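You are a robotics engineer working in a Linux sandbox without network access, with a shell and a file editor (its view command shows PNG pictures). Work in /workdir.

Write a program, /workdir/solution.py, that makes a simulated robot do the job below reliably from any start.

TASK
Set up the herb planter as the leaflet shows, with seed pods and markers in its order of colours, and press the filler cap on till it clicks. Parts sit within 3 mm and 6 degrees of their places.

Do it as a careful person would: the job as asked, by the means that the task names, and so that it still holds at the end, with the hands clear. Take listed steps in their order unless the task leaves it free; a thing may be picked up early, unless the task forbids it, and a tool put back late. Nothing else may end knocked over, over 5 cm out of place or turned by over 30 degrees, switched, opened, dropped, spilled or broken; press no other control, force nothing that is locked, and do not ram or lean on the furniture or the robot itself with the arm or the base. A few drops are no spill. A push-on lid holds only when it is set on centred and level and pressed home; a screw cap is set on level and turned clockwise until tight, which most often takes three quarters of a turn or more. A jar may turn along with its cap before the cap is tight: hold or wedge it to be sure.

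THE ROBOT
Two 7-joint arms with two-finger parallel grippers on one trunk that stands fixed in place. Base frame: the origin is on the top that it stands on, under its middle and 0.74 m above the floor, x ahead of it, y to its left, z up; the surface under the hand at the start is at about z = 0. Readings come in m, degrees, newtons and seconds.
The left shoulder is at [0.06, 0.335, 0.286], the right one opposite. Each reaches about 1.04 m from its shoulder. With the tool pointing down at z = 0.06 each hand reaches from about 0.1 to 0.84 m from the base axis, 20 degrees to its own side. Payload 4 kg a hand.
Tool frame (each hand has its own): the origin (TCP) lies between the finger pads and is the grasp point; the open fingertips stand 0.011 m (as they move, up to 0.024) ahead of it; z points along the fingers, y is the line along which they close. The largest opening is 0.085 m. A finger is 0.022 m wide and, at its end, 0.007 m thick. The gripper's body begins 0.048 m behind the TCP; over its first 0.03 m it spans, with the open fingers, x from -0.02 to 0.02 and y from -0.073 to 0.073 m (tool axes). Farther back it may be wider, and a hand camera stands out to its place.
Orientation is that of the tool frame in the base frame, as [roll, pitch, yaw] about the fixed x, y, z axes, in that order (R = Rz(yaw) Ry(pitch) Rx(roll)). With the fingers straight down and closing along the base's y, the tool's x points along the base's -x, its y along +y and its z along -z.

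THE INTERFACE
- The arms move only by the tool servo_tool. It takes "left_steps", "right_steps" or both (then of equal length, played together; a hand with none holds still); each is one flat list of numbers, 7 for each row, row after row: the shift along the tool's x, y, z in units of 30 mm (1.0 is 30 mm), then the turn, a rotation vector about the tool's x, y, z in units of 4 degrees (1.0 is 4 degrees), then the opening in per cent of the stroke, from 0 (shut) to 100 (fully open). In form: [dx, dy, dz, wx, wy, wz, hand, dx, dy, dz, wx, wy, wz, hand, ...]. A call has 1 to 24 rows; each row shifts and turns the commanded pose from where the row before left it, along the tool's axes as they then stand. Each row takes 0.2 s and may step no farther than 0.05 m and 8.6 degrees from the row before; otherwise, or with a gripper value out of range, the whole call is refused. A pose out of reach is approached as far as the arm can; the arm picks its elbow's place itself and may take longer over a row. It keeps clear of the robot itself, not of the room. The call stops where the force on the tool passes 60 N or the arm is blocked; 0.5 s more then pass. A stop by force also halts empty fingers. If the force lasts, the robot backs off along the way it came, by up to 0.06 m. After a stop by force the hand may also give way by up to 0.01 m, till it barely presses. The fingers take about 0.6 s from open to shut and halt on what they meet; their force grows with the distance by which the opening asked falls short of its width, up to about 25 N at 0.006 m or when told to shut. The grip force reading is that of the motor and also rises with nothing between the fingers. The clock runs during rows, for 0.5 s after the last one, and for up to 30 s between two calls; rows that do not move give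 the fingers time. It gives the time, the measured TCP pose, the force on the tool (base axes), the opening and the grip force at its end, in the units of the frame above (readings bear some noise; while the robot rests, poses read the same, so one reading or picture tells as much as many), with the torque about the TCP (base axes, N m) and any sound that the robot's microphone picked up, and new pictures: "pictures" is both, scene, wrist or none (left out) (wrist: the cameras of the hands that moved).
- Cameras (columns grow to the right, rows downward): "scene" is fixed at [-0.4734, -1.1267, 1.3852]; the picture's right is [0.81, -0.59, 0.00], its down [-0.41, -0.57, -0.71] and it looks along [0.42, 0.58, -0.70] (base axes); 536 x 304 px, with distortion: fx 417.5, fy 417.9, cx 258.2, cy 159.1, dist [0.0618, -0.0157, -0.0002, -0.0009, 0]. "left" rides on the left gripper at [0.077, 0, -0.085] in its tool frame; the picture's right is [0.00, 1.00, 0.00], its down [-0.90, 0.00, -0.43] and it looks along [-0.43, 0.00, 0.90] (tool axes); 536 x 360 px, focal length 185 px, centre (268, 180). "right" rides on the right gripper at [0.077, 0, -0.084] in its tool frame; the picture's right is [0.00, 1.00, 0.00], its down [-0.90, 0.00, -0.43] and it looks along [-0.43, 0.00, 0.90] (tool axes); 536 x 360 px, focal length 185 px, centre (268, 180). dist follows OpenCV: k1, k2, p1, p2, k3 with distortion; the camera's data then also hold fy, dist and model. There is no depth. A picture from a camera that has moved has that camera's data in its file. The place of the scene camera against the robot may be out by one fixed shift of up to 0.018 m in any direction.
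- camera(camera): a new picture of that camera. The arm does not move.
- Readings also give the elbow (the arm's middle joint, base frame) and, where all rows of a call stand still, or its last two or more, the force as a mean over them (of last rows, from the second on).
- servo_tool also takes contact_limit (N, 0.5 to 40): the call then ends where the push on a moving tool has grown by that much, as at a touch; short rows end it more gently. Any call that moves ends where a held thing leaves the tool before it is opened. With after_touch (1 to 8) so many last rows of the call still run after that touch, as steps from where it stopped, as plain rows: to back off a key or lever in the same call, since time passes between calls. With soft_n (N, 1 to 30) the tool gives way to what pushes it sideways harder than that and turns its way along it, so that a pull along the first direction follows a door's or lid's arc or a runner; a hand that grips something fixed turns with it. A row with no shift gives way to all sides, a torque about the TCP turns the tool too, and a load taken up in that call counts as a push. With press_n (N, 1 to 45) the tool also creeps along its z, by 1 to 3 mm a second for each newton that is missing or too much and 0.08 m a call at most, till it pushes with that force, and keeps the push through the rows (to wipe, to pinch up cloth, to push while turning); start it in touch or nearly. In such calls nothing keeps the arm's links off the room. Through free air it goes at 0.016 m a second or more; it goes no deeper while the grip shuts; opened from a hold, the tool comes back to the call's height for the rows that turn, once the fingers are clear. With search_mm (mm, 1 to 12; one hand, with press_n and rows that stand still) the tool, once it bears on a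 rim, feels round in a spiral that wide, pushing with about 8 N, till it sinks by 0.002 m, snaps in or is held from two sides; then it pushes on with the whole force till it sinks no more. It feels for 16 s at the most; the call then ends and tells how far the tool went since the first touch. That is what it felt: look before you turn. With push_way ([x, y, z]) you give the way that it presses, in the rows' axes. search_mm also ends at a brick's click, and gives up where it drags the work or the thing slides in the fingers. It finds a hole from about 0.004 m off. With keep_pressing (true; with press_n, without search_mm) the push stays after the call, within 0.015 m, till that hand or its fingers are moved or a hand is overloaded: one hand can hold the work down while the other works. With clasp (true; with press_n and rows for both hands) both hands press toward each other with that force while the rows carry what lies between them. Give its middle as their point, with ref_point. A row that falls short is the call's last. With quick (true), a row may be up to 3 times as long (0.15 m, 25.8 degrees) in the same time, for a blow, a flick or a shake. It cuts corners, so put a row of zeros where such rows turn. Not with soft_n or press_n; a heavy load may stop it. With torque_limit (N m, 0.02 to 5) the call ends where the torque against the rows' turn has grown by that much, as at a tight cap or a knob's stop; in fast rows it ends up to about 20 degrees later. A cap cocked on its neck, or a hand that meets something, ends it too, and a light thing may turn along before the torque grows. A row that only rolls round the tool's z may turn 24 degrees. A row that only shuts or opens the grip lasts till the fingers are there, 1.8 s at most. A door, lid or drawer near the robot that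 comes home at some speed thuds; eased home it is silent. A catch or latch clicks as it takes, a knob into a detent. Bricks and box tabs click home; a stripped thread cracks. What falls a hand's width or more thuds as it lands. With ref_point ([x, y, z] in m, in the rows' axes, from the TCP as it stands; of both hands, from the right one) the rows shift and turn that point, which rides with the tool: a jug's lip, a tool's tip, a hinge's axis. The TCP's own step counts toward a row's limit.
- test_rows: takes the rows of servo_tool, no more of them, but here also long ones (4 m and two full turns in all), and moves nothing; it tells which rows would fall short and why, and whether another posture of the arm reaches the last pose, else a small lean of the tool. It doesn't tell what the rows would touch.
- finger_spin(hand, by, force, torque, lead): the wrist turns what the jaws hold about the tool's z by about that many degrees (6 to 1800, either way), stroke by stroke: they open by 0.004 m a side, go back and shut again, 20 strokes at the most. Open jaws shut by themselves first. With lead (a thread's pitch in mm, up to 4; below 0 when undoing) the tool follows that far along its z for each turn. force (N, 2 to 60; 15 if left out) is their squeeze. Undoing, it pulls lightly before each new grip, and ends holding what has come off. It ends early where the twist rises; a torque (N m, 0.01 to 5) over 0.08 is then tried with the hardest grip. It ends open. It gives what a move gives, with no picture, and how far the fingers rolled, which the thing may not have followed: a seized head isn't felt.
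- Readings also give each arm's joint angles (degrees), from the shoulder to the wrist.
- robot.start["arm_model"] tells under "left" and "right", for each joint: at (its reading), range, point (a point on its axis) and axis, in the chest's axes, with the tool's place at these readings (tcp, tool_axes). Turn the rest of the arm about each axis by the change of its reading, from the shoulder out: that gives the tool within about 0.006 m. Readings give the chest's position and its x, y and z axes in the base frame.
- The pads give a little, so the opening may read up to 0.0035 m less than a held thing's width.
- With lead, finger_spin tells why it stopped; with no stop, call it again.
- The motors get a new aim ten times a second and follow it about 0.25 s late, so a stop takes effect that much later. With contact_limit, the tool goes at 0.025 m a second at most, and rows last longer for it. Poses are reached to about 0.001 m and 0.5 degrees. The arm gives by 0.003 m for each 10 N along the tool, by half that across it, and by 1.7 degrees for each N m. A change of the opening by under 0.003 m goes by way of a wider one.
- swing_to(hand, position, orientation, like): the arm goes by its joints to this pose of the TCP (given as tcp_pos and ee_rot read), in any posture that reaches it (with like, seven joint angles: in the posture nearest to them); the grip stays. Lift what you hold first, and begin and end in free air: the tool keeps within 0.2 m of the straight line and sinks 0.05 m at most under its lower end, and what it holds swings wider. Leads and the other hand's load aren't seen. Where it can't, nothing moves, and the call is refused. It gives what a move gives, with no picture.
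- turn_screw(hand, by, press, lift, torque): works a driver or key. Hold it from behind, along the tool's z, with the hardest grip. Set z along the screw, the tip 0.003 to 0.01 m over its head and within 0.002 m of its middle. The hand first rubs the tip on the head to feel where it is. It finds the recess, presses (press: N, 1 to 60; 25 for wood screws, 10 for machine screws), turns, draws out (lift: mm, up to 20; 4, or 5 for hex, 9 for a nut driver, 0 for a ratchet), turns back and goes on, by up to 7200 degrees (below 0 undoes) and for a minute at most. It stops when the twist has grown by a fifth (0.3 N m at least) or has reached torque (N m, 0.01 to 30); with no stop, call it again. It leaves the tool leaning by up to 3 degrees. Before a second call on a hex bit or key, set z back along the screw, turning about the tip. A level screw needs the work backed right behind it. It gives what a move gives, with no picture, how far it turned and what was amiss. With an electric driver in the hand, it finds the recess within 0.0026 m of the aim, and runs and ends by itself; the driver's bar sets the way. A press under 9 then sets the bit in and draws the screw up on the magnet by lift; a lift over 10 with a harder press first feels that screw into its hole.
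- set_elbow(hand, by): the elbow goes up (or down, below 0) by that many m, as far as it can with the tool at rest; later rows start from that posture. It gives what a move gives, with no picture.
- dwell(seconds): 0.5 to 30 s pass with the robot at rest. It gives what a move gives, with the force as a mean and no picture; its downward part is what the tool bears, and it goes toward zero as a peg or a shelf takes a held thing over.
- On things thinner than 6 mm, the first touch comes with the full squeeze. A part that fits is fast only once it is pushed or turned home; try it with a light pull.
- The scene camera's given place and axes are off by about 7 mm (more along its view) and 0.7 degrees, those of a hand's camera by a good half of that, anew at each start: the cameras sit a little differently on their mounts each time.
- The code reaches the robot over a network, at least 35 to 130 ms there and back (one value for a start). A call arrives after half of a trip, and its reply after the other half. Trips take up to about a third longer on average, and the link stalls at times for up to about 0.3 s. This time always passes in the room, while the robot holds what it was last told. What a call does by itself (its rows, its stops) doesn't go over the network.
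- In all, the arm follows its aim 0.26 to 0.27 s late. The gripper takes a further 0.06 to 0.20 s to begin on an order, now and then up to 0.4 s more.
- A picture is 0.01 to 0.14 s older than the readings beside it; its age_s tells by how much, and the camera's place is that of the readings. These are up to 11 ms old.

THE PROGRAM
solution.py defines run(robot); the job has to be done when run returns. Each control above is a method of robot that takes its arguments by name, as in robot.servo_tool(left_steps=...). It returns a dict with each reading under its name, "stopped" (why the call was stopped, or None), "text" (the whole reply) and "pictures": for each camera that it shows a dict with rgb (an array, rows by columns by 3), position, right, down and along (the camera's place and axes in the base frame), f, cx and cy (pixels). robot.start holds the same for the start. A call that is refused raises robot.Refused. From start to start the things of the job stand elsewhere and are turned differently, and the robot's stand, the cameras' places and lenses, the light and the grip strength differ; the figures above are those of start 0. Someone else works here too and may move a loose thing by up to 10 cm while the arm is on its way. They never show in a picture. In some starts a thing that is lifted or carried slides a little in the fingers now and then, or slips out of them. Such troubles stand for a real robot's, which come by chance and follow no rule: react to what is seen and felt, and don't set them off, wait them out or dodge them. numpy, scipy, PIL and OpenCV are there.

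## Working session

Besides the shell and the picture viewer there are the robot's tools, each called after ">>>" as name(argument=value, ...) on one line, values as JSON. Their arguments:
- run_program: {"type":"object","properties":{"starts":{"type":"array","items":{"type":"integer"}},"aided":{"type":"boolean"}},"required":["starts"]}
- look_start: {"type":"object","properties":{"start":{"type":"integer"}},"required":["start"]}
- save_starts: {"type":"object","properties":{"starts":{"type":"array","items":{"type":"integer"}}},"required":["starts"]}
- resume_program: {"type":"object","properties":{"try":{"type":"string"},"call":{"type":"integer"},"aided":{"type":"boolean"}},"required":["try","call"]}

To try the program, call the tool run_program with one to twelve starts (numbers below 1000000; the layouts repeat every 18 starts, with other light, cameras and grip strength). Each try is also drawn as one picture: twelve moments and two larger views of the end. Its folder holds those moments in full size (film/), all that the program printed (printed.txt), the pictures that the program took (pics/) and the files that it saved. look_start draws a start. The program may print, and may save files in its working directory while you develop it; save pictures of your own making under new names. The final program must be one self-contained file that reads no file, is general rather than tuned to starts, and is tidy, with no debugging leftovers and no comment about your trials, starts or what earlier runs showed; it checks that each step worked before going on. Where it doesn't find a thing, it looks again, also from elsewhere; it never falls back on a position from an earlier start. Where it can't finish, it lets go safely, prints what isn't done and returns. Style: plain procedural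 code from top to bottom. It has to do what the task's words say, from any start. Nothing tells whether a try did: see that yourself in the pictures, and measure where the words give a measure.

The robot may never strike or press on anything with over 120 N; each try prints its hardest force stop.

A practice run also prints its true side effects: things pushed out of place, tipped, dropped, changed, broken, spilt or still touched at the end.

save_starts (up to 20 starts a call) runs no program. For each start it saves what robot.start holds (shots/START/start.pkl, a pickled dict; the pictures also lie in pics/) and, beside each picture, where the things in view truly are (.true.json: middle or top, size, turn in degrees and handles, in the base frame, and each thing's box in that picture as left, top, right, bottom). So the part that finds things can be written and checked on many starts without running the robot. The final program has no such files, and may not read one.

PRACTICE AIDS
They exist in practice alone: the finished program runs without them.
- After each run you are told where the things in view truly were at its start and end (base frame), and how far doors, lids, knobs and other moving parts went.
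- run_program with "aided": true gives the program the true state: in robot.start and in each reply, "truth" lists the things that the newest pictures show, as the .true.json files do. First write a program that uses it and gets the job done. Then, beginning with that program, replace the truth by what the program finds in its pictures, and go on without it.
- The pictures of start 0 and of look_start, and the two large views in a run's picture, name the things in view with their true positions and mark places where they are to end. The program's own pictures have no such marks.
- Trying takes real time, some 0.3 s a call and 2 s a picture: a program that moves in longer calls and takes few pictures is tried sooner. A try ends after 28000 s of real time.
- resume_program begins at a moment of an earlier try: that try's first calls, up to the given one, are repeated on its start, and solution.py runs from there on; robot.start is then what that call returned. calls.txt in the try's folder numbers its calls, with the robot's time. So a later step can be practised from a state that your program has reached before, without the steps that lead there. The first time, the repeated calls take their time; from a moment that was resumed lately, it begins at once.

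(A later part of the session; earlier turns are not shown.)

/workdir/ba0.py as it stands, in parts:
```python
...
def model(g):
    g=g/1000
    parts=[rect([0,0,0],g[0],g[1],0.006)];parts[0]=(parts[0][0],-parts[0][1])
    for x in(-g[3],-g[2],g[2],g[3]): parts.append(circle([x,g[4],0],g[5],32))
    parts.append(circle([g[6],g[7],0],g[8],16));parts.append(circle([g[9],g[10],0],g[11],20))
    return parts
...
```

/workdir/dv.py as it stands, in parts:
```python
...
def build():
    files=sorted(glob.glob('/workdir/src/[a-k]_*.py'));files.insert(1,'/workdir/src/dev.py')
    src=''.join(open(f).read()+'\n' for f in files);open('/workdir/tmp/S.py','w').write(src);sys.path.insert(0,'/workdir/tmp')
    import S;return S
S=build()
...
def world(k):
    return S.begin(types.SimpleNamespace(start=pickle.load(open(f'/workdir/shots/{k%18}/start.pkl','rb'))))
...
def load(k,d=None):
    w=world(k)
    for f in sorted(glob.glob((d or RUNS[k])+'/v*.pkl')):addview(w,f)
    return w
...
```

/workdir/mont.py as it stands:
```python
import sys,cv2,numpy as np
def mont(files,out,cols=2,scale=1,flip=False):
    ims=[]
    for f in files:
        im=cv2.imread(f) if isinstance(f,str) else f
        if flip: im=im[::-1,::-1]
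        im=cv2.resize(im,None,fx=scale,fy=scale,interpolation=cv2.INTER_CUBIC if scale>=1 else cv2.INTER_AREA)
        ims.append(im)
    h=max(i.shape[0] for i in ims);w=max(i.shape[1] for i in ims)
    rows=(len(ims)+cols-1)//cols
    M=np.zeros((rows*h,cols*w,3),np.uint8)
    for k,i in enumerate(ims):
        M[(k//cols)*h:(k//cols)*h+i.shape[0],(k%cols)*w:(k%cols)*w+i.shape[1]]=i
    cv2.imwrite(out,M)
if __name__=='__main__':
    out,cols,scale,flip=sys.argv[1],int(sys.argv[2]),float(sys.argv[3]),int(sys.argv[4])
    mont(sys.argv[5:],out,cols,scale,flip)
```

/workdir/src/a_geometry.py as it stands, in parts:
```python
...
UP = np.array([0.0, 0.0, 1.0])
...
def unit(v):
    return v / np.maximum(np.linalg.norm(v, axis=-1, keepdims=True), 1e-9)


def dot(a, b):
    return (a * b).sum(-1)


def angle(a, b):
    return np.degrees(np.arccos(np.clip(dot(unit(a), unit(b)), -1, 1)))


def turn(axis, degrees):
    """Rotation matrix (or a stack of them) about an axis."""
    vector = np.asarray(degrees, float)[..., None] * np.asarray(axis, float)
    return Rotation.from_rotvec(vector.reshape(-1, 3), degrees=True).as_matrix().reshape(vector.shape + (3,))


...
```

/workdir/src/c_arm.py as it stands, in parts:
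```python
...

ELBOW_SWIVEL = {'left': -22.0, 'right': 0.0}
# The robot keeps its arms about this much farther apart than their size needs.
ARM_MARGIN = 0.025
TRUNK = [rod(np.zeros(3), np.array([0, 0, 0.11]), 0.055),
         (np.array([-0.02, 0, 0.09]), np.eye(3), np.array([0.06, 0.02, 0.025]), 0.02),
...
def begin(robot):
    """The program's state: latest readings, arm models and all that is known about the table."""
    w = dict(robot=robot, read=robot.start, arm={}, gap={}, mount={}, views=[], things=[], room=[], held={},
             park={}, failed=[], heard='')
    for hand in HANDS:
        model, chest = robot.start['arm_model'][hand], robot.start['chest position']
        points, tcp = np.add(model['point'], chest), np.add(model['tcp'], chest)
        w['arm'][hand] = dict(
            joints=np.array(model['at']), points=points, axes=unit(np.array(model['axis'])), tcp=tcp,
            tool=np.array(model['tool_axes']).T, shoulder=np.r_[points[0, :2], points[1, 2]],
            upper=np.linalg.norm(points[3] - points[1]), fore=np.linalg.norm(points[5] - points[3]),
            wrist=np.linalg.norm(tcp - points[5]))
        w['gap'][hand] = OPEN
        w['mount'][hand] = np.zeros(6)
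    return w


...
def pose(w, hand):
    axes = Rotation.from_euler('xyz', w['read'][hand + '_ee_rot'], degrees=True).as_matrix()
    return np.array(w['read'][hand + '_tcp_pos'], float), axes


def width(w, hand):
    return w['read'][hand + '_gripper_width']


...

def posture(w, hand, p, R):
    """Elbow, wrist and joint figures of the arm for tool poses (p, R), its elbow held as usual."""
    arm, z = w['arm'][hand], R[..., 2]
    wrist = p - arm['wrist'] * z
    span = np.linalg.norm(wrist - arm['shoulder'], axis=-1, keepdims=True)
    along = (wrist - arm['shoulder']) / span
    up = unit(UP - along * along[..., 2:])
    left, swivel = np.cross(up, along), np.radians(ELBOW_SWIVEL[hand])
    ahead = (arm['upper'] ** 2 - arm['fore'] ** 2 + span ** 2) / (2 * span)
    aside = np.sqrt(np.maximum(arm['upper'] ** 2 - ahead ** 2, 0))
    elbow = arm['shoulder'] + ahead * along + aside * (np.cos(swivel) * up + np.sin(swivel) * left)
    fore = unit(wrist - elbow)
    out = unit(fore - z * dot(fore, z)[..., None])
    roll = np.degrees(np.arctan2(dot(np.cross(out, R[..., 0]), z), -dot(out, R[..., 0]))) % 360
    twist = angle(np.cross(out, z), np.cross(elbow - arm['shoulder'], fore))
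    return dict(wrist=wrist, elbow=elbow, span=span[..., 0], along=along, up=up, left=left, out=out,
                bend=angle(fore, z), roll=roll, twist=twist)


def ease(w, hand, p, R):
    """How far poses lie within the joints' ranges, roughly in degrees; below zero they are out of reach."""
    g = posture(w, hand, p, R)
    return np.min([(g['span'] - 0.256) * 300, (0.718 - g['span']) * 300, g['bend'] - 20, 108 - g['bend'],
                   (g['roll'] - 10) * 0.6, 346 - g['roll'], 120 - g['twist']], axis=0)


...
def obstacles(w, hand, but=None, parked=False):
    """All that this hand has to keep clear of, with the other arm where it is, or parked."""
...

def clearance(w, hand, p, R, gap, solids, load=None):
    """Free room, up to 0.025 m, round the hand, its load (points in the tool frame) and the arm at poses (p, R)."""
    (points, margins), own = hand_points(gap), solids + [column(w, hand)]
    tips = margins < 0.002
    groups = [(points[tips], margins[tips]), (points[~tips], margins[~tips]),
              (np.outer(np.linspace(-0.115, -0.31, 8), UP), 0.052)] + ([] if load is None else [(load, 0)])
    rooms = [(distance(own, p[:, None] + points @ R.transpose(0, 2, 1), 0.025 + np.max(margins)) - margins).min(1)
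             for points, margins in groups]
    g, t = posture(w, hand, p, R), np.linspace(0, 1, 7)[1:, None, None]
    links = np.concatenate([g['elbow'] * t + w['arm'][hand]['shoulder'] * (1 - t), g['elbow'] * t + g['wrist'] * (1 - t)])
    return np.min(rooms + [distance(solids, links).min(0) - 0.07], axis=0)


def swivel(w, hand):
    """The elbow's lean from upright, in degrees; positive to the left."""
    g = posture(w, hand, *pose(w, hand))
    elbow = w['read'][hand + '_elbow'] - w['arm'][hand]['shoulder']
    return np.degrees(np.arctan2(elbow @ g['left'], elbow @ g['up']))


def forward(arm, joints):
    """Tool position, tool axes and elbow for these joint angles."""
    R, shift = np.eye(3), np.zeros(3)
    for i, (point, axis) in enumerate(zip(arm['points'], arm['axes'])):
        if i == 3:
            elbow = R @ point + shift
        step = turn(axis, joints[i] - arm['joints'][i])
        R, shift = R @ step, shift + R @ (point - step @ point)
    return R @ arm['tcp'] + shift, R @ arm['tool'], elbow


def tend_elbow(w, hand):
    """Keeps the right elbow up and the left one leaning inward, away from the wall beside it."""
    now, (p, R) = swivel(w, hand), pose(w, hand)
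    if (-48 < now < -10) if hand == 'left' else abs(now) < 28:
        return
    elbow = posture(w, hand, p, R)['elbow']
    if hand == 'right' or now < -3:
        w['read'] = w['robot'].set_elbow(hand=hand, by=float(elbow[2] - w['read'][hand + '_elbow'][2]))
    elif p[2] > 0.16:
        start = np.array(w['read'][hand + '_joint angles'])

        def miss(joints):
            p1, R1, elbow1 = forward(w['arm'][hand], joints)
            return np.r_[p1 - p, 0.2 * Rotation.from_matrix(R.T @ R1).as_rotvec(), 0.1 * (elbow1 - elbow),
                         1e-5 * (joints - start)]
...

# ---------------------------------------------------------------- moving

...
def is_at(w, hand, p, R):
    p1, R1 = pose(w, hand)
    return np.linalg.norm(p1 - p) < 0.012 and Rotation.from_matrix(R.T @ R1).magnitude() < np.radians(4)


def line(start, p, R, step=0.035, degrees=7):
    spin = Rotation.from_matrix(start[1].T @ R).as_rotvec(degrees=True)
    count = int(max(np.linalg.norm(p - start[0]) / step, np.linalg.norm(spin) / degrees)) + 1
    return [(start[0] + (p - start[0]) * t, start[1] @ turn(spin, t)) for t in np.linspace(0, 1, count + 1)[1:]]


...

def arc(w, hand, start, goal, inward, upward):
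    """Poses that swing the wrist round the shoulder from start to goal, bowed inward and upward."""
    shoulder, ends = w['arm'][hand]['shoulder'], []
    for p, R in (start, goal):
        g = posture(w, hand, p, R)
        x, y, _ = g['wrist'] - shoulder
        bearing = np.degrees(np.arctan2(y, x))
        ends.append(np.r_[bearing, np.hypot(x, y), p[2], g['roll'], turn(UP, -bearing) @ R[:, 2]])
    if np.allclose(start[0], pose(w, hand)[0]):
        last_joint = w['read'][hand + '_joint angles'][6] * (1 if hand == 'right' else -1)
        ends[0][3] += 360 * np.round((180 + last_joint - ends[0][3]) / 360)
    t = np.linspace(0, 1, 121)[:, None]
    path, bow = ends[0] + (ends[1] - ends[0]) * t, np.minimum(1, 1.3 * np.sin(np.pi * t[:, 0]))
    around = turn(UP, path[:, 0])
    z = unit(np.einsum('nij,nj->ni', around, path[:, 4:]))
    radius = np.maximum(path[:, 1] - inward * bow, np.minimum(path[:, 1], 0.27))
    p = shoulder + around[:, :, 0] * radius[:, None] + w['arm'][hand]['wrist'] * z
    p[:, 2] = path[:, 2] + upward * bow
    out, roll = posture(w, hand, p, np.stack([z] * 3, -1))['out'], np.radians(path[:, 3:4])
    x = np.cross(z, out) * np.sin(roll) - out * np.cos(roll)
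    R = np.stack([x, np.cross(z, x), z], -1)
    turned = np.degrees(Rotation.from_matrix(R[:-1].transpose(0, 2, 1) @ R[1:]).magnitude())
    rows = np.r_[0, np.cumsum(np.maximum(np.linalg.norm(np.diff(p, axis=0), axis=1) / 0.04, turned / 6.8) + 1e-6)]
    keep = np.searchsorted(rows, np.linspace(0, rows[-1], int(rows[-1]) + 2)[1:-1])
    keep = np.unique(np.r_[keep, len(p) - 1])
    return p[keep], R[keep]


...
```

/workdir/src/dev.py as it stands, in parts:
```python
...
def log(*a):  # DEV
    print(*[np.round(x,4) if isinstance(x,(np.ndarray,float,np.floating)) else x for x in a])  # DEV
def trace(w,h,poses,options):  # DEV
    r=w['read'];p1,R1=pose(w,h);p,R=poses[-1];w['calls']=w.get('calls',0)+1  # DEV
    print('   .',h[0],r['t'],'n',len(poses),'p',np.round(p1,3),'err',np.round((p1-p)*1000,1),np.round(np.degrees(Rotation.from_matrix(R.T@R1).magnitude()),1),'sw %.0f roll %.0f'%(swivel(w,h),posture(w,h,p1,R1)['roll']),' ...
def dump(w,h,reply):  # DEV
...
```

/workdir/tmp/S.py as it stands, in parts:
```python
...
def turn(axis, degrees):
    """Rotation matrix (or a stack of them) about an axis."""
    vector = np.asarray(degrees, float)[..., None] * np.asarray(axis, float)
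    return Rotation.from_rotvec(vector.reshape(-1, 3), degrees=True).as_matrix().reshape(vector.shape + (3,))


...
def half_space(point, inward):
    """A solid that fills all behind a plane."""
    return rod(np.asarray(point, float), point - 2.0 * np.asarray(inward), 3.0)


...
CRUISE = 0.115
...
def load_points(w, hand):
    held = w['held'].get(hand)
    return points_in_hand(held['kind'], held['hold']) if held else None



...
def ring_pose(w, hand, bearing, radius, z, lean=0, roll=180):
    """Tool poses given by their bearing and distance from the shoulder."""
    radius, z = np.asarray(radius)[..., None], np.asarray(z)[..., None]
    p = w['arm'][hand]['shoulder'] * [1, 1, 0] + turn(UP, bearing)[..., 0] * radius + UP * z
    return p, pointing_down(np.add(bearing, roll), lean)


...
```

```bash
cd /workdir && for k in 10 9; do sed 's/  */ /g' runs/015_start$k/printed.txt | grep -v '^ \.' | cut -c1-230; done
```

```text
swing right dt 2.4 from [-14.4 12.7 35.8 96.7 -24.3 91.8 139.5] like [-43. 12. 0. 96. -19. 89. 132.] miss [ 0.6 -0. 0.7 0. -0. -0. 0.2] perr [-0.2 -0.4 -0.2] None | t: 10.4 left_tcp_pos: [0.4818, 0.5318, 0.2602] left_ee_rot: [-180
swing right dt 7.1 from [-42.4 11.7 0.7 95.8 -19.2 88.6 131.9] like [-25. 15. 0. 109. 0. 56. 12.] miss [ 0.1 0. 0. -0.1 0.2 0.1 -0.2] perr [-0.2 0.1 0.2] None | t: 17.5 left_tcp_pos: [0.4818, 0.5318, 0.2603] left_ee_rot: [-180.0, 
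swing right dt 7.2 from [-23.3 18.3 10. 86.8 -3.2 75.3 -23.4] like [-87. 3. 0. 107. -26. 71. 96.] miss [12. -0.2 12.6 0.3 -0.5 0.4 0.3] perr [ 0.5 0.4 -0.4] None | t: 27.3 left_tcp_pos: [0.4818, 0.5318, 0.2603] left_ee_rot: [-180.
swing right dt 2.0 from [-18.8 12.1 -25.8 103.2 6.3 65.8 82.3] like [ 3. 10. 0. 104. 1. 65. 89.] miss [-0.7 0.2 -1. -0.2 0.3 0.2 -0.5] perr [-0.4 0.2 -0.6] None | t: 32.7 left_tcp_pos: [0.4819, 0.5318, 0.2603] left_ee_rot: [-180.0
swing right dt 6.8 from [ 2. 10.6 -1. 103.8 0.9 65.6 88. ] like [-57. 27. 0. 85. -10. 91. -22.] miss [ 1.1 -0. 2. 0.1 -0.8 0.2 0.8] perr [ 0. 0.4 -0.1] None | t: 39.5 left_tcp_pos: [0.4819, 0.5318, 0.2603] left_ee_rot: [-180.0, 0.
swing right dt 7.4 from [-22.7 1. -0.7 106.1 26.2 70.1 -88.6] like [-46. 24. 0. 100. 0. 56. 39.] miss [-0.3 0.1 -0.5 -0.2 0.4 0.2 -0.5] perr [-0.3 -0.1 0. ] None | t: 51.9 left_tcp_pos: [0.4819, 0.5318, 0.2603] left_ee_rot: [-180.
swing right dt 1.5 from [-15.4 6.1 -13.9 107.9 1.6 66.3 9.7] like [ -3. 6. 0. 108. 0. 66. 12.] miss [-0.9 0.1 -0.7 -0.1 -0. 0. 0.2] perr [ 0.1 -0.5 -0.2] None | t: 56.5 left_tcp_pos: [0.4818, 0.5319, 0.2603] left_ee_rot: [-180.0, 
swing right dt 6.4 from [ -3.6 5.6 -0.7 108.2 0. 66.3 11.7] like [-22. -3. 0. 116. 0. 67. 119.] miss [ 7. -0.2 6.8 0.2 0.3 -0.1 -0.3] perr [ 0.1 -0.2 0.1] None | t: 62.9 left_tcp_pos: [0.4818, 0.5319, 0.2603] left_ee_rot: [-180.0,
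swing right dt 2.6 from [-22.8 14.3 1.4 98.8 -27. 70.8 102.9] like [-45. 12. 0. 121. 0. 47. 72.] miss [ 1. 0. 1.3 -0.2 -0.5 0.3 0.7] perr [0. 0.2 0.3] None | t: 67.5 left_tcp_pos: [0.4818, 0.5318, 0.2603] left_ee_rot: [-180.0, 0.0
swing right dt 1.8 from [-47.6 4.6 24.9 111. -22.2 81.2 -47. ] like [-71. 5. 0. 110. -21. 80. -49.] miss [ 0.2 0. 0.3 -0.2 -0. 0.1 0.1] perr [-0.2 0. 0.1] None | t: 81.3 left_tcp_pos: [0.4818, 0.5319, 0.2602] left_ee_rot: [-180.0,
swing right dt 3.6 from [-70.3 4.8 0.3 110.3 -20.9 80.3 -49.4] like [-12. 26. 0. 102. -27. 62. -57.] miss [-0.2 0.1 -0.4 -0.2 0.3 0. -0.7] perr [-0.1 0.5 -0.3] None | t: 84.9 left_tcp_pos: [0.4818, 0.5319, 0.2602] left_ee_rot: [-1
swing right dt 3.9 from [-61.1 25. 10.8 71.3 -4.8 83.9 27.2] like [-16. -3. 0. 102. 0. 81. 33.] miss [-4.5 0. -4.1 -0.1 -0.2 -0.1 0.2] perr [ 0.1 -0.3 0. ] None | t: 94.5 left_tcp_pos: [0.4818, 0.5319, 0.2603] left_ee_rot: [-180.0
swing right dt 4.3 from [-20.8 -2.7 -4.1 102. -0.2 80.5 33.6] like [-40. 15. 0. 92. 0. 73. 99.] miss [ 0.3 0.1 0.4 -0.2 -0.1 0. 0.3] perr [-0. -0.1 0.1] None | t: 98.8 left_tcp_pos: [0.4818, 0.5319, 0.2603] left_ee_rot: [-180.0, 0
swing right dt 2.5 from [-33.3 28.8 27. 91.5 -14.2 63. -2.3] like [-69. 24. 0. 101. 0. 56. -26.] miss [ 1.3 -0. 2. -0.1 -1.1 0.1 1. ] perr [-0.2 -0.2 0.3] None | t: 111.1 left_tcp_pos: [0.4818, 0.5318, 0.2602] left_ee_rot: [-180.0
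swing right dt 2.7 from [-99.5 39.3 -45.1 90.7 5.5 72.8 118.3] like [-72. 31. 0. 92. -18. 76. 142.] miss [-0.5 0. -1. -0.2 0.5 -0. -0.4] perr [0.4 0. 0.5] None | t: 121.8 left_tcp_pos: [0.4818, 0.5319, 0.2603] left_ee_rot: [-180.0
swing right dt 12.8 from [-73. 31.3 -1. 91.7 -17.8 75.5 141.7] like [-93. -14. 0. 121. -26. 74. -84.] miss [ 1.3 0.1 0.9 -0. 0.1 -0.3 -0.3] perr [ 0.1 -0.2 -0.3] None | t: 134.6 left_tcp_pos: [0.4818, 0.5319, 0.2603] left_ee_rot: 
swing left dt 3.0 from [ -1. 26.3 37.9 86. -16.5 73.4 -139.2] like [ 20. -3. 25. 122. 1. 61. -102.] miss [-4.1 0.2 -3.8 -0.1 -0.4 0.1 0.3] perr [-0.4 0. -0.3] None | t: 142.8 left_tcp_pos: [0.3176, 0.3567, 0.244] left_ee_rot: [180
swing left dt 3.1 from [ 43.6 -11.4 13.4 115.2 2.8 75.7 -11.8] like [ 8. -0. 25. 103. 0. 77. 30.] miss [ 6.7 -0. 6.8 0. -0. 0.1 0.1] perr [ 0.1 0.4 -0.3] None | t: 152.4 left_tcp_pos: [0.3569, 0.4203, 0.3287] left_ee_rot: [179.9, 
swing left dt 10.0 from [ 19.7 5. 19.1 124.5 -2.1 50.7 114.5] like [ 30. 2. 25. 113. -1. 65. -56.] miss [-2.6 -0.1 -2.5 -0.1 -0.1 -0.1 0.5] perr [0.1 0.2 0. ] None | t: 170.3 left_tcp_pos: [0.3611, 0.2951, 0.2623] left_ee_rot: [17
swing left dt 8.9 from [ 27.7 2. 22.5 113.4 -1.1 64.6 -55.6] like [ 32. -8. 25. 121. 4. 66. 98.] miss [-0.6 -0.1 -0.6 0.1 0. -0.2 -0.4] perr [ 0.5 0.1 -0. ] None | t: 179.2 left_tcp_pos: [0.3006, 0.3157, 0.2683] left_ee_rot: [-179
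swing left dt 2.0 from [ 26.3 -1.9 -2.7 111.8 26.2 70.2 -94.7] like [ 55. -3. 25. 113. 28. 71. -96.] miss [-2. 0.1 -2. -0.1 -0.1 -0. 0.1] perr [-0.4 -0.1 -0.3] None | t: 187.5 left_tcp_pos: [0.3756, 0.2999, 0.3176] left_ee_rot: [-
swing left dt 8.2 from [ 53.2 -2.8 23. 112.5 27.4 70.9 -96.1] like [41. 8. 25. 96. -3. 77. 45.] miss [-2.6 -0.2 -3.1 -0.1 0.4 -0.1 -0.5] perr [-0.1 -0.2 -0. ] None | t: 195.7 left_tcp_pos: [0.4027, 0.2068, 0.3207] left_ee_rot: [-1
swing left dt 1.6 from [ 13.2 1.1 38.1 109.8 -0.9 69.2 62.7] like [ 0. 1. 25. 110. -1. 69. 62.] miss [13. -0.2 13. 0.2 0. 0.1 0.2] perr [ 0.1 -0.2 -0.2] None | t: 200.1 left_tcp_pos: [0.3433, 0.4524, 0.2856] left_ee_rot: [-179.9, 
 
swing right dt 3.7 from [-11.5 35. 66.4 91.3 -32.8 75.6 -7.3] like [-52. 24. 0. 90. 0. 66. -38.] miss [ 1.2 -0.1 1.6 0.2 -0.6 -0.1 0.7] perr [0. 0. 0.1] None | t: 23.9 left_tcp_pos: [0.3802, 0.3885, 0.3431] left_ee_rot: [-180.0, 0
swing right dt 5.2 from [-50.6 23.6 1.6 90. -0.5 66.3 -37.4] like [-30. 33. 0. 64. 17. 101. 44.] miss [ 0.3 0. 0.4 0.1 -0.2 -0.2 -0.1] perr [ 0.1 -0.2 0. ] None | t: 29.1 left_tcp_pos: [0.3802, 0.3885, 0.3431] left_ee_rot: [-180.0
swing right dt 2.7 from [-16.8 16.9 30.6 90.2 -8.8 75.4 -91.2] like [-22. 8. 0. 93. -0. 79. -60.] miss [ 2.3 -0. 2.5 0.2 -0.3 -0.1 0.4] perr [ 0. 0.9 -0.5] None | t: 39.4 left_tcp_pos: [0.3801, 0.3885, 0.3431] left_ee_rot: [-180.0
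swing right dt 0.9 from [-20.3 12.4 4.9 114.2 -1.4 53.4 -68.6] like [-24. 12. 0. 114. -0. 53. -70.] miss [ 0.9 0. 1.1 -0.1 -0.4 0.1 0.4] perr [ 0.1 -0.2 0.2] None | t: 41.7 left_tcp_pos: [0.3802, 0.3885, 0.3431] left_ee_rot: [-180
swing right dt 2.5 from [-23.5 12.5 1.1 113.9 -0.4 53.5 -69.7] like [ 13. -12. 0. 125. 27. 65. -88.] miss [-1.6 0.1 -1.3 -0. -0.2 -0.2 0.1] perr [ 0.4 0.3 -0.3] None | t: 44.2 left_tcp_pos: [0.3802, 0.3885, 0.343] left_ee_rot: [-1
swing right dt 2.7 from [ 1.780e+01 -1.000e-01 2.250e+01 1.138e+02 4.800e+00 4.110e+01
 -1.020e+01] like [ -4. 0. 0. 113. 5. 41. -10.] miss [22.4 -0.5 22.4 0.6 0. 0.1 0.2] perr [0.1 0.3 0.1] None | t: 52.5 left_tcp_pos: [0.3802, 0.3885, 0.3431] left_ee_rot: [-180.0, 0.0, 180.0] left_force: [-0.4, 
swing right dt 6.7 from [ 1.790e+01 -1.000e-01 2.240e+01 1.138e+02 4.800e+00 4.120e+01
 -1.020e+01] like [ 7. -7. 0. 132. -0. 55. -119.] miss [ 1.2 0.1 1.3 0. 0.1 -0. 0.1] perr [ 0.1 -0.4 -0.4] None | t: 59.2 left_tcp_pos: [0.3802, 0.3885, 0.3431] left_ee_rot: [-180.0, 0.0, 180.0] left_force: [-0.2, 
swing right dt 3.5 from [-60.2 39.8 -7.6 80.5 0.6 84.5 -9.7] like [-58. 26. 0. 105. -23. 65. -45.] miss [-0.4 0. -0.6 0. 0.4 -0.3 -0.1] perr [-0.1 -0.1 -0.5] None | t: 66.3 left_tcp_pos: [0.3802, 0.3885, 0.3431] left_ee_rot: [-180
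swing right dt 2.6 from [-67.8 24.1 -39.6 76.4 15.1 84.8 111.6] like [-43. 20. 0. 77. -0. 83. 125.] miss [-0.3 -0. -0.3 0. -0.1 0. 0.1] perr [0. 0.5 0. ] None | t: 83.8 left_tcp_pos: [0.3802, 0.3885, 0.3431] left_ee_rot: [-180.0, 
swing right dt 2.7 from [-43. 19.5 -0.3 77.4 -0.2 83.2 125. ] like [-12. 11. 0. 112. -18. 75. 142.] miss [-0. -0.3 -0.1 0.2 0. -0.3 0. ] perr [-0.7 0.1 0. ] None | t: 86.5 left_tcp_pos: [0.3801, 0.3885, 0.3431] left_ee_rot: [-180.
swing right dt 4.2 from [-39.3 32.9 27.7 88.1 -16.8 63.1 122.7] like [-49. 23. 0. 71. -0. 86. 75.] miss [ 0.3 -0.2 0.5 0.4 -0.3 -0.3 0.2] perr [-0. 0.4 -0.9] None | t: 95.7 left_tcp_pos: [0.3802, 0.3885, 0.3431] left_ee_rot: [-180
swing right dt 1.2 from [-10.7 11.3 10.2 106.1 -2. 62.8 -57.2] like [-19. 11. 0. 106. 0. 63. -60.] miss [ 0.8 0. 1.1 -0. -0.3 0. 0.5] perr [-0.1 -0.4 -0.4] None | t: 100.8 left_tcp_pos: [0.3802, 0.3885, 0.3431] left_ee_rot: [-180.
swing right dt 10.7 from [-18.4 11.5 1.1 105.8 0. 62.8 -59.2] like [-68. 22. 0. 88. -20. 85. 130.] miss [-0.7 -0.1 -1.2 0. 0.5 -0.2 -0.8] perr [-0.4 0.3 -0.2] None | t: 111.5 left_tcp_pos: [0.3802, 0.3885, 0.3431] left_ee_rot: [-1
swing right dt 6.2 from [-38.1 9.4 32.7 96.7 -5.3 75.5 -64.7] like [-25. 30. 0. 81. 14. 90. 34.] miss [-0.4 0.1 -0.6 -0.2 0.1 0.1 -0.1] perr [ 0.3 -0.1 -0.1] None | t: 132.5 left_tcp_pos: [0.3802, 0.3885, 0.3431] left_ee_rot: [-18
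swing right dt 2.1 from [-40.5 0. 23.7 105.1 -18.7 91.5 -47.8] like [-64. 1. 0. 104. -19. 91. -48.] miss [23.6 -0.6 23.7 0.5 0.1 0.1 0.3] perr [0.2 0. 0. ] None | t: 140.8 left_tcp_pos: [0.3802, 0.3884, 0.3431] left_ee_rot: [-180.
swing right dt 3.6 from [-40.4 0. 23.7 105. -18.7 91.6 -47.6] like [ -53. 6. 0. 105. -0. 68. -101.] miss [ 2.7 0.2 3. -0. -0.3 0.1 0.5] perr [ 0.1 0. -0.7] None | t: 144.4 left_tcp_pos: [0.3802, 0.3885, 0.3431] left_ee_rot: [-180.
swing left dt 1.2 from [ -1.4 -4.3 17.5 114.8 5.2 64.9 -33.9] like [ 7. -5. 25. 115. 6. 65. -35.] miss [-1. -0.1 -1.1 0.1 0.1 -0.2 0. ] perr [ 0.1 -0.1 0.3] None | t: 153.9 left_tcp_pos: [0.3283, 0.4465, 0.2873] left_ee_rot: [-179
swing left dt 4.9 from [ 5.9 -4.9 23.9 115.1 6.3 64.8 -35. ] like [ 59. -14. 25. 117. 6. 76. 39.] miss [-1.1 -0. -0.6 0.1 -0.3 -0.3 0.9] perr [ 0.5 -0.1 -0.5] None | t: 158.8 left_tcp_pos: [0.2577, 0.2338, 0.3089] left_ee_rot: [18
swing left dt 3.0 from [ 57.5 -14. 24.4 117. 5.7 75.6 39.7] like [ 13. -16. 25. 123. -10. 52. 41.] miss [ 0.1 0. 0.4 0.1 -0.2 0. 0.2] perr [-0.2 0.2 -0.1] None | t: 161.8 left_tcp_pos: [0.369, 0.3485, 0.3139] left_ee_rot: [179.7, 
swing left dt 1.4 from [ 16.3 0.6 10. 115.1 0.2 64.3 -1.3] like [ 31. 0. 25. 115. 0. 64. -1.] miss [-14.7 0.4 -15. -0.5 -0. -0.1 -0.1] perr [0.1 0. 0.1] None | t: 164.9 left_tcp_pos: [0.3481, 0.2982, 0.261] left_ee_rot: [-179.7, 0
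swing left dt 1.4 from [ 22. -4. 9.5 103.8 1. 79.9 32.8] like [ 39. -5. 25. 104. 2. 80. 31.] miss [-2.4 0.1 -2.1 0. -0.2 -0.1 0.2] perr [-0.1 0.2 -0.1] None | t: 179.3 left_tcp_pos: [0.3379, 0.2729, 0.3422] left_ee_rot: [-179.6, 0
swing left dt 4.6 from [ 24.7 0.7 17.2 113. 18.1 84. -136.3] like [ 40. -9. 25. 112. 4. 76. -66.] miss [-4.1 0.3 -3.2 -0.1 -0.8 -0.1 1. ] perr [0.4 0.4 0.2] None | t: 192.7 left_tcp_pos: [0.3067, 0.2816, 0.315] left_ee_rot: [179.8
swing left dt 1.1 from [ 38.5 0.6 26.5 106.2 -3.4 48.7 8.1] like [ 37. 1. 25. 106. -3. 49. 8.] miss [ 1.5 -0.2 1.5 0.3 0.1 -0.3 -0.1] perr [-0.4 0.3 -0.5] None | t: 196.6 left_tcp_pos: [0.4857, 0.2224, 0.3343] left_ee_rot: [-179.6
swing left dt 6.6 from [ 38.5 0.5 26.5 106.4 -3.4 48.4 8. ] like [ 13. 3. 25. 99. -1. 78. 117.] miss [-0.8 0.1 -1. -0.1 0.1 0.1 -0.1] perr [0.1 0.2 0.4] None | t: 203.2 left_tcp_pos: [0.3863, 0.3917, 0.3334] left_ee_rot: [179.9, 0
 
```

```bash
cd /workdir && cat > t13.py <<'E'
from dv import *
from scipy.spatial.transform import Rotation
def fk(arm,q):
    R,s=np.eye(3),np.zeros(3);P=[];A=[]
    for i in range(7):
        P.append(R@arm['points'][i]+s);A.append(R@arm['axes'][i]);st=S.turn(arm['axes'][i],q[i]-arm['joints'][i]);R,s=R@st,s+R@(arm['points'][i]-st@arm['points'][i])
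    p=R@arm['tcp']+s;P=np.array(P);A=np.array(A)
    return p,R@arm['tool'],np.vstack([np.cross(A,p-P).T,A.T])
for k in(10,9):
  arms,data=pickle.load(open(f'runs/015_start{k}/data.pkl','rb'))
  for d in data:
    arm=arms[d['h']];q=d['q0'].copy();prev=d['s0'];p0,R0,_=fk(arm,q);e0=np.linalg.norm(p0-prev[0])
    for tgt in d['poses']:
        for pp,RR in S.line(prev,*tgt,0.01,2):
            p,R,J=fk(arm,q);e=np.r_[pp-p,Rotation.from_matrix(RR@R.T).as_rotvec()];q+=np.degrees(np.linalg.pinv(J)@e)
        prev=tgt
    J=fk(arm,q)[2];n=np.linalg.svd(J)[2][-1];n*=np.sign(n[2])
    if len(d['poses'])>2 or abs((d['q1']-q)@n)>2:print(d['h'][0],len(d['poses']),'%.1f'%d['dt'],'fk %.1f'%(e0*1000),np.round(d['q0']).astype(int),np.round(d['q1']).astype(int),'res %.1f'%((d['q1']-q)@n),np.round(n,1))
E
OMP_NUM_THREADS=1 python t13.py
```

```text
r 2 1.2 fk 0.4 [ 29  18   8  82  -7  84 135] [ 21  17  14  85 -12  86 136] res 2.4 [ 0.6  0.   0.8  0.  -0.2  0.   0.2]
r 2 1.0 fk 0.7 [ -4  14  27  92 -20  90 138] [-11  14  34  95 -23  92 139] res 2.3 [ 0.6  0.1  0.8  0.  -0.1  0.1  0.2]
r 5 1.6 fk 0.8 [-25  15   0 109   0  56  12] [-24  17   7  94  -2  70 -13] res 0.3 [ 0.6 -0.   0.8  0.  -0.2  0.   0.2]
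r 14 3.4 fk 0.9 [-75   2  13 107 -27  72  97] [-19  12 -26 103   6  66  82] res 2.1 [ 0.6 -0.1  0.7  0.  -0.2 -0.   0.2]
r 5 1.8 fk 0.4 [-46  24   0 100   0  56  38] [-26  13  -8 107   2  60  20] res 0.9 [ 0.6 -0.   0.7  0.  -0.2 -0.   0.2]
r 3 1.3 fk 0.5 [-26  13  -8 107   2  60  20] [-15   6 -14 108   2  66  10] res 0.6 [ 0.7 -0.   0.7  0.  -0.1 -0.   0.1]
r 6 2.0 fk 0.3 [-15  -3   7 116   0  67 118] [-23  14   1  99 -27  71 103] res -9.1 [ 0.6 -0.   0.8  0.  -0.2  0.1  0.2]
r 5 1.8 fk 0.5 [-12  27   0 102 -27  62 -57] [-29  24   3  92 -18  70 -28] res 0.8 [ 0.5 -0.   0.7  0.  -0.3  0.1  0.3]
r 5 1.5 fk 0.4 [-29  24   3  92 -18  70 -28] [-46  24   7  82 -11  78   1] res 0.7 [ 0.5  0.   0.8  0.  -0.3  0.   0.3]
r 5 2.4 fk 0.3 [-46  24   7  82 -11  78   1] [-61  25  11  71  -5  84  27] res 0.6 [ 0.5  0.   0.8  0.  -0.3  0.   0.3]
r 5 1.7 fk 0.6 [-68  24   2 101  -1  56 -25] [-74  25  -7  98  -1  60   7] res 1.1 [ 0.5 -0.   0.7  0.  -0.3  0.   0.3]
r 5 1.5 fk 0.6 [-74  25  -7  98  -1  60   7] [-82  28 -17  96   0  65  37] res -1.7 [ 0.5 -0.1  0.7  0.  -0.4  0.   0.3]
r 5 1.8 fk 0.5 [-82  28 -17  96   0  65  37] [-88  31 -26  94   1  68  67] res 1.0 [ 0.4 -0.1  0.7  0.  -0.4 -0.   0.4]
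r 5 1.6 fk 1.0 [-88  31 -26  94   1  68  67] [-95  35 -36  92   2  71  98] res 0.8 [ 0.4 -0.2  0.7  0.  -0.4 -0.   0.4]
r 4 1.4 fk 0.3 [-95  35 -36  92   2  71  98] [-100   39  -45   91    6   73  118] res -1.5 [ 0.3 -0.2  0.7  0.  -0.4 -0.   0.4]
l 5 1.6 fk 0.2 [  16   -3   21  122    1   61 -101] [ 21  -5  17 120   2  65 -77] res -1.0 [ 0.7 -0.   0.7  0.   0.1  0.  -0.1]
l 5 1.9 fk 0.2 [ 21  -5  17 120   2  65 -77] [ 32  -8  19 119   2  69 -55] res 6.9 [ 0.7 -0.   0.6  0.   0.1  0.  -0.1]
l 5 1.6 fk 0.4 [ 32  -8  19 119   2  69 -55] [ 38 -10  16 116   3  73 -31] res -1.2 [ 0.8 -0.1  0.6  0.   0.1  0.  -0.2]
l 4 1.4 fk 0.8 [ 38 -10  16 116   3  73 -31] [ 44 -11  13 115   3  76 -12] res -1.0 [ 0.8 -0.1  0.6  0.   0.1  0.  -0.2]
l 24 5.5 fk 0.5 [ 31  -8  24 121   4  66  98] [ 26  -2  -2 112  26  70 -89] res -2.4 [ 0.7 -0.   0.7  0.   0.   0.  -0. ]
l 5 1.8 fk 0.8 [38  8 22 96 -3 77 45] [ 20   4  33 106  -2  71  59] res -2.4 [ 0.7  0.   0.7  0.  -0.   0.   0.1]
r 3 1.3 fk 0.5 [ 49  21   4  77  -2  83 135] [ 46  18   8  79  -2  82 126] res -0.9 [ 0.5  0.   0.8  0.  -0.2  0.   0.2]
r 2 1.0 fk 0.5 [34 10 22 87 -4 83 85] [34 11 28 88 -5 83 79] res 3.4 [ 0.6  0.   0.8  0.  -0.1  0.   0.2]
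r 2 1.0 fk 0.3 [23 12 39 91 -8 80 48] [23 13 45 92 -9 78 41] res 3.0 [ 0.6  0.1  0.8  0.  -0.2  0.   0.2]
r 5 1.7 fk 1.1 [-30  33   0  64  17 101  44] [-28  29   7  70  10  95  15] res 0.3 [ 0.5  0.   0.8  0.  -0.3 -0.1  0.3]
r 5 1.6 fk 0.5 [-28  29   7  70  10  95  15] [-25  25  14  76   4  89 -16] res 0.2 [ 0.5  0.   0.8  0.  -0.3 -0.   0.3]
r 5 1.6 fk 0.4 [-25  25  14  76   4  89 -16] [-22  22  21  81  -1  84 -45] res 0.2 [ 0.5  0.   0.8  0.  -0.3  0.   0.3]
r 5 1.5 fk 0.3 [-22  22  21  81  -1  84 -45] [-19  18  27  88  -6  78 -74] res 0.1 [ 0.5  0.1  0.8  0.  -0.2  0.   0.3]
r 3 1.2 fk 0.4 [-19  18  27  88  -6  78 -74] [-17  17  31  90  -9  75 -91] res 0.1 [ 0.5  0.1  0.8  0.  -0.2  0.   0.2]
r 4 1.4 fk 0.4 [-20   8   2  94   0  79 -60] [-20  12   5 114  -1  53 -69] res 0.9 [ 0.6 -0.   0.7  0.  -0.2  0.   0.2]
r 5 1.9 fk 0.9 [  4 -15  17 131  31  51 -68] [ 15  -6  21 120  18  45 -35] res -1.9 [ 0.7 -0.1  0.6  0.   0.2  0.  -0.2]
r 3 1.9 fk 0.5 [ 15  -6  21 120  18  45 -35] [ 18   0  22 114   5  41 -10] res -0.6 [ 0.7 -0.   0.7  0.   0.   0.  -0. ]
r 10 3.6 fk 0.2 [   8   -6    1  132    0   55 -119] [-60  40  -8  80   1  84 -10] res -25.4 [ 0.4  0.   0.7  0.  -0.4  0.1  0.4]
r 2 1.0 fk 0.5 [-62  23 -15  95  -8  71  17] [-64  22 -19  93  -5  72  26] res -2.1 [ 0.5 -0.1  0.7  0.  -0.3  0.   0.3]
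r 2 1.0 fk 0.7 [-66  22 -30  83   7  80  78] [-68  23 -35  81  10  81  91] res -2.3 [ 0.5 -0.1  0.8  0.  -0.3 -0.   0.3]
r 5 1.7 fk 0.3 [-12  11   0 113 -18  75 142] [-23  20  12 102 -14  70 131] res -1.4 [ 0.6  0.   0.7  0.  -0.2  0.1  0.3]
r 5 2.4 fk 0.7 [-23  20  12 102 -14  70 131] [-35  29  23  93 -15  64 125] res 0.7 [ 0.5  0.1  0.7  0.  -0.4  0.1  0.3]
r 16 3.9 fk 0.6 [-49  23   0  72   0  85  75] [-11  11  10 106  -2  63 -57] res 1.0 [ 0.6 -0.   0.7  0.  -0.2  0.   0.2]
r 5 1.6 fk 0.3 [-26  30  -1  81  15  90  33] [-31  22   6  88   4  90  14] res 0.2 [ 0.5 -0.   0.8  0.  -0.2 -0.   0.3]
r 5 1.6 fk 0.4 [-31  22   6  88   4  90  14] [-35  14  14  95  -6  90  -5] res 0.3 [ 0.6  0.   0.8  0.  -0.1  0.   0.2]
r 5 1.6 fk 0.3 [-35  14  14  95  -6  90  -5] [-38   5  20 102 -13  91 -28] res 0.4 [ 0.7  0.   0.7  0.  -0.   0.   0.1]
r 4 1.4 fk 0.4 [-38   5  20 102 -13  91 -28] [-40   0  24 105 -19  92 -48] res 0.3 [ 0.7 -0.   0.7  0.   0.  -0.  -0. ]
l 19 4.5 fk 0.5 [   5    2   16   98    0   80 -169] [ -1  -4  18 115   5  65 -34] res -1.3 [ 0.7 -0.   0.7  0.   0.  -0.  -0. ]
l 5 1.7 fk 0.3 [ 13 -16  25 123 -10  52  41] [ 16   1  10 115   0  64  -1] res -1.2 [ 0.7 -0.   0.7  0.  -0.  -0.   0. ]
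l 13 3.3 fk 0.8 [ 16   1  10 115   0  64  -1] [  1 -12  14 116   3  75 -70] res -1.2 [ 0.8 -0.1  0.6  0.   0.1  0.  -0.2]
l 5 1.6 fk 0.3 [ 37  -5  23 104   2  80  31] [ 33  -4  21 105   5  82  -1] res -1.2 [ 0.7 -0.   0.7  0.   0.1  0.  -0.1]
l 5 1.6 fk 0.4 [ 33  -4  21 105   5  82  -1] [ 30  -3  19 107   8  82 -33] res -1.1 [ 0.7 -0.   0.7  0.   0.   0.  -0.1]
l 5 1.6 fk 0.4 [ 30  -3  19 107   8  82 -33] [ 28  -2  18 108  11  84 -66] res -0.8 [ 0.7 -0.   0.7  0.   0.   0.  -0. ]
l 5 1.6 fk 0.1 [ 28  -2  18 108  11  84 -66] [ 26  -1  17 110  15  84 -98] res -0.8 [ 0.7 -0.   0.7  0.   0.   0.  -0. ]
l 5 1.6 fk 0.4 [ 26  -1  17 110  15  84 -98] [  25    0   17  113   18   84 -131] res -0.8 [ 0.7 -0.   0.7  0.   0.  -0.   0. ]
l 11 2.8 fk 0.3 [ 36  -9  22 112   3  76 -65] [ 38   1  26 106  -3  49   8] res -3.1 [ 0.7 -0.   0.7  0.   0.   0.   0. ]
```

```bash
cd /workdir && cp -r src tmp/src_014 && python - <<'E'
import re
s=open('src/c_arm.py').read()
s=s.replace("ELBOW_SWIVEL = {'left': -22.0, 'right': 0.0}\n","")
s=s.replace("""            joints=np.array(model['at']), points=points,""","""            joints=np.array(model['at']), limits=np.array(model['range'])[:, 1], points=points,""")
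s=s.replace("""points=points, axes=unit(np.array(model['axis'])), tcp=tcp,
            tool=np.array(model['tool_axes']).T, shoulder""","""points=points, tcp=tcp,
            axes=unit(np.array(model['axis'])), tool=np.array(model['tool_axes']).T,
            shoulder""")
a=s.index('def posture(');b=s.index('def ease(')
s=s[:a]+'''def posture(w, hand, p, R):
    """Elbow, wrist and joint figures of the arm for tool poses (p, R), with the elbow upright."""
    arm, z = w['arm'][hand], R[..., 2]
    wrist = p - arm['wrist'] * z
    span = np.linalg.norm(wrist - arm['shoulder'], axis=-1, keepdims=True)
    along = (wrist - arm['shoulder']) / span
    left = unit(np.cross(UP, along))
    ahead = (arm['upper'] ** 2 - arm['fore'] ** 2 + span ** 2) / (2 * span)
    upper = ahead * along + np.sqrt(np.maximum(arm['upper'] ** 2 - ahead ** 2, 0)) * np.cross(along, left)
    fore = unit(wrist - arm['shoulder'] - upper)
    out = unit(fore - z * dot(fore, z)[..., None])
    return dict(wrist=wrist, elbow=arm['shoulder'] + upper, span=span[..., 0],
                bearing=swept([1, 0, 0], along * [1, 1, 0], UP), rise=swept(UP, upper, left), fold=angle(upper, fore),
                twist=swept(left, np.cross(fore, z), fore), bend=angle(fore, z), roll=swept(-out, R[..., 0], -z) % 360)


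'''+s[b:]
s=s.replace("120 - g['twist']","120 - abs(g['twist'])")
a=s.index('def swivel(');b=s.index('# ---------------------------------------------------------------- moving')
s=s[:a]+'''def forward(arm, joints):
    """Tool positions, tool axes and elbows for rows of joint angles."""
    frames = np.tile(np.eye(4), (len(joints), 1, 1))
    for i, (point, axis) in enumerate(zip(arm['points'], arm['axes'])):
        if i == 3:
            elbow = frames[:, :3] @ np.r_[point, 1]
        step = np.tile(np.eye(4), (len(joints), 1, 1))
        step[:, :3, :3] = turn(axis, joints[:, i] - arm['joints'][i])
        step[:, :3, 3] = point - step[:, :3, :3] @ point
        frames = frames @ step
    return frames[:, :3] @ np.r_[arm['tcp'], 1], frames[:, :3, :3] @ arm['tool'], elbow


def joints_for(w, hand, p, R):
    """Rows of joint angles for tool poses, with the elbow upright."""
    aim, side = p, 1 if hand == 'right' else -1
    for _ in range(4):
        g = posture(w, hand, aim, R)
        joints = np.c_[side * g['bearing'], g['rise'], np.zeros(len(p)), g['fold'], -side * g['twist'], g['bend'],
                       side * (g['roll'] - 180)]
        aim = aim + p - forward(w['arm'][hand], joints)[0]
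    return joints


'''+s[b:]
open('src/c_arm.py','w').write(s)
s=open('src/a_geometry.py').read()
s=s.replace('''def turn(axis''','''def swept(a, b, axis):
    """The angle from a to b about an axis, with its sign."""
    return np.degrees(np.arctan2(dot(np.cross(a, b), axis), dot(np.asarray(a), b)))


def turn(axis''')
open('src/a_geometry.py','w').write(s)
E
cat > t14.py <<'E'
from dv import *
from scipy.spatial.transform import Rotation
w=world(3);rng=np.random.default_rng(0)
for h in S.HANDS:
    n=2000;p,R=S.ring_pose(w,h,rng.uniform(-100,100,n),rng.uniform(.05,.8,n),rng.uniform(0,.35,n),rng.uniform(-60,60,n),rng.uniform(0,360,n))
    ok=S.ease(w,h,p,R)>0;p,R=p[ok],R[ok];q=S.joints_for(w,h,p,R);p1,R1,e=S.forward(w['arm'][h],q);g=S.posture(w,h,p,R)
    print(h,ok.sum(),'perr',np.percentile(np.linalg.norm(p1-p,axis=1),[50,99,100]),'rerr',np.degrees(Rotation.from_matrix(R.transpose(0,2,1)@R1).magnitude()).max(),'elbow',np.percentile(np.linalg.norm(e-g['elbow'],axis=1),[50,99]))
    print(q.min(0),q.max(0));s=1 if h=='right' else -1
    print('q7 - roll',np.percentile(s*q[:,6]+180-g['roll'],[0,1,50,99,100]),'bend',np.percentile(q[:,5]-g['bend'],[0,1,50,99,100]))
    print(S.posture(w,h,*S.pose(w,h)),w['read'][h+'_joint angles'])
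E
OMP_NUM_THREADS=1 python t14.py
```

```text
left 1144 perr [0. 0. 0.] rerr 0.013636534795752348 elbow [0.006  0.0067]
[-177.2917  -45.1277    0.       25.9784 -115.2089   20.0624 -165.2158] [178.3125  80.584    0.     142.3649 110.4732 108.0214 169.9948]
q7 - roll [-4.9935 -1.3584 -0.1449 -0.0317  0.0051] bend [-1.2885 -0.2317  0.0075  0.1407  0.8604]
{'wrist': array([0.396 , 0.372 , 0.6726]), 'elbow': array([0.0858, 0.3331, 0.7056]), 'span': array(0.5144), 'bearing': np.float64(7.15437943708389), 'rise': np.float64(3.5681689703940727), 'fold': np.float64(92.45529994965626), 'twist': np.float64(6.839739054880812e-15), 'bend': np.float64(83.97653107994967), 'roll': np.float64(352.8456205629161)} [18.7, 3.1, 28.0, 93.3, -1.5, 84.0, -170.5]
right 1161 perr [0. 0. 0.] rerr 0.01290018416931841 elbow [0.0061 0.0067]
[-178.6678  -39.5097    0.       25.6877 -111.6992   19.974  -169.8594] [177.6102  80.9604   0.     142.5567 117.5378 107.7671 166.8274]
q7 - roll [-0.0405  0.0301  0.1493  1.046   2.1727] bend [-0.3394 -0.1435 -0.0138  0.153   0.5665]
{'wrist': array([ 0.4539, -0.0729,  0.5995]), 'elbow': array([ 0.1979, -0.2401,  0.6727]), 'span': array(0.5657), 'bearing': np.float64(33.13971542320096), 'rise': np.float64(23.070034509418722), 'fold': np.float64(80.39188193968653), 'twist': np.float64(5.7139446295871014e-15), 'bend': np.float64(76.53808355089475), 'roll': np.float64(326.8602845767991)} [20.2, 24.6, -19.8, 79.9, 8.3, 77.0, 139.8]
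```

```bash
cd /workdir && python - <<'E'
s=open('src/c_arm.py').read()
s=s.replace("def clearance(w, hand, p, R, gap, solids, load=None):","def clearance(w, hand, p, R, gap, solids, load=None, elbow=None):")
s=s.replace("""    links = np.concatenate([g['elbow'] * t + w['arm'][hand]['shoulder'] * (1 - t), g['elbow'] * t + g['wrist'] * (1 - t)])
""","""    elbow = g['elbow'] if elbow is None else elbow
    links = np.concatenate([elbow * t + end * (1 - t) for end in (w['arm'][hand]['shoulder'], g['wrist'])])
""")
a=s.index('def arc(')
s=s[:a]+'''def between(stops, degrees):
    """Rows of joint angles on the straight lines through these stops, no more than `degrees` apart."""
    return np.concatenate([np.linspace(a, b, int((abs(b - a) / degrees).max()) + 2)[1:] for a, b in zip(stops, stops[1:])])


def routes(w, hand, p, R):
    """Yields ways to a pose that touch nothing, short and roomy ones first; each is the joint angles to pass through."""
    arm, load, gap = w['arm'][hand], load_points(w, hand), max(w['gap'][hand], width(w, hand))
    solids = obstacles(w, hand) + [half_space(UP * CRUISE, UP)]

    def room_on(path):
        places, axes, elbows = forward(arm, path)
        return clearance(w, hand, places, axes, gap, solids, load, elbows).min()
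    start, goal = np.array(w['read'][hand + '_joint angles']), joints_for(w, hand, p[None], R[None])[0]
    wanted, tight = min(0.012, room_on(np.array([start, goal])) - 0.001), []
    for shares, inward, aside, upward in DETOURS:
        places, axes, _ = forward(arm, start + np.outer(shares, goal - start))
        out = unit((places - arm['shoulder']) * [1, 1, 0])
        vias = joints_for(w, hand, places - inward * out + aside * np.cross(UP, out) + upward * UP, axes)
        stops = np.array([start, *(vias if inward or aside or upward else []), goal])
        if (abs(stops[1:-1]) < arm['limits'] - 4).all():
            room, legs = room_on(between(stops, [3] * 6 + [7])), between(stops, [60] * 6 + [360])
            if room >= wanted:
                yield legs
            elif room > min(0.002, wanted - 0.002):
                tight.append((room, legs))
    yield from (legs for _, legs in sorted(tight, key=lambda way: -way[0]))


def swing(w, hand, joints):
    """Turns the joints evenly to these angles; tells whether they got there."""
    (p,), (R,), _ = forward(w['arm'][hand], joints[None])
    try:
        w['read'] = w['robot'].swing_to(hand=hand, position=p.tolist(), like=joints.tolist(),
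                                        orientation=Rotation.from_matrix(R).as_euler('xyz', degrees=True).tolist())
    except w['robot'].Refused as refusal:
        log('swing refused', hand, p, joints, str(refusal)[:300])  # DEV
        w['read'] = dict(w['read'], stopped=None)
        return False
    trace(w, hand, [(p, R)], dict(swing=np.round(w['read'][hand + '_joint angles'] - joints).astype(int).tolist()))  # DEV
    return not w['read']['stopped'] and is_at(w, hand, p, R)


def travel(w, hand, p, R):
    """Moves through free air to a pose; tells whether the hand got there."""
    for passed_over in (0, 2, 8):
        legs = next(itertools.islice(routes(w, hand, p, R), passed_over, None), None)
        if legs is None:
            log('no route', hand, p)  # DEV
            return False
        if all(swing(w, hand, joints) for joints in legs):
            return True
        if w['read']['stopped']:
            return False
    return False
'''
s=s.replace("""TRUNK = [""","""# Ways round things in a swing: at which shares of it the hand is shifted, and how far inward, aside and upward.
DETOURS = sorted(itertools.product(((0.5,), (0.02, 0.98)), (0, 0.08, -0.08, 0.2), (0, 0.1, -0.1), (0, 0.05, 0.12, 0.2)),
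                 key=lambda way: abs(way[1]) + abs(way[2]) + way[3] + 0.1 * len(way[0]))
TRUNK = [""",1)
open('src/c_arm.py','w').write(s)
s=open('src/dev.py').read()
s=s.replace("""'sw %.0f roll %.0f'%(swivel(w,h),posture(w,h,p1,R1)['roll']),'q7',r[h+'_joint angles'][6]""","""'elb %.0f'%(1000*np.linalg.norm(posture(w,h,p1,R1)['elbow']-r[h+'_elbow'])),'q7',r[h+'_joint angles'][6]""")
open('src/dev.py','w').write(s)
E
grep -n 'tend_elbow\|swivel(\|arc(\|route(' src/[a-k]_*.py; cat sim0.py | head -50
```

```text
# kinematic stand-in for the robot, to check planning offline
import pickle,numpy as np,types
from scipy.spatial.transform import Rotation
def make(S,k):
    s=pickle.load(open(f'/workdir/shots/{k}/start.pkl','rb'));rb=types.SimpleNamespace(start=s,Refused=ValueError)
    W=S.begin(rb);st=dict(s);st['pictures']={h:s['pictures'][h] for h in S.HANDS}
    def put(h,p,R):
        st[h+'_tcp_pos']=p.tolist();st[h+'_ee_rot']=Rotation.from_matrix(R).as_euler('xyz',degrees=True).tolist()
        g=S.posture(W,h,p,R);st[h+'_elbow']=g['elbow'].tolist();q=list(st[h+'_joint angles']);q[6]=round(float((g['roll']-180)*(1 if h=='right' else -1)));st[h+'_joint angles']=q
    def servo_tool(**kw):
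        for h in S.HANDS:
            if h+'_steps' in kw:
                W['read']=st;p,R=S.pose(W,h);rows=np.reshape(kw[h+'_steps'],(-1,7));assert len(rows)<=24
                for r in rows:
                    assert np.linalg.norm(r[:3])*0.03<=0.05 and np.linalg.norm(r[3:6])*4<=8.6,r
                    p=p+R@r[:3]*0.03;R=R@Rotation.from_rotvec(r[3:6]*4,degrees=True).as_matrix()
                put(h,p,R);st['t']=round(st['t']+0.2*len(rows)+0.6,1);st[h+'_gripper_width']=round(rows[-1,6]*0.00085,4)
        return {k:v for k,v in st.items() if k!='arm_model'}
    def swing(hand,**kw):
        W['read']=st;put(hand,*S.pose(W,hand));return {k:v for k,v in st.items() if k!='arm_model'}
    rb.servo_tool=servo_tool;rb.swing_to=swing;rb.set_elbow=swing
    return rb
```

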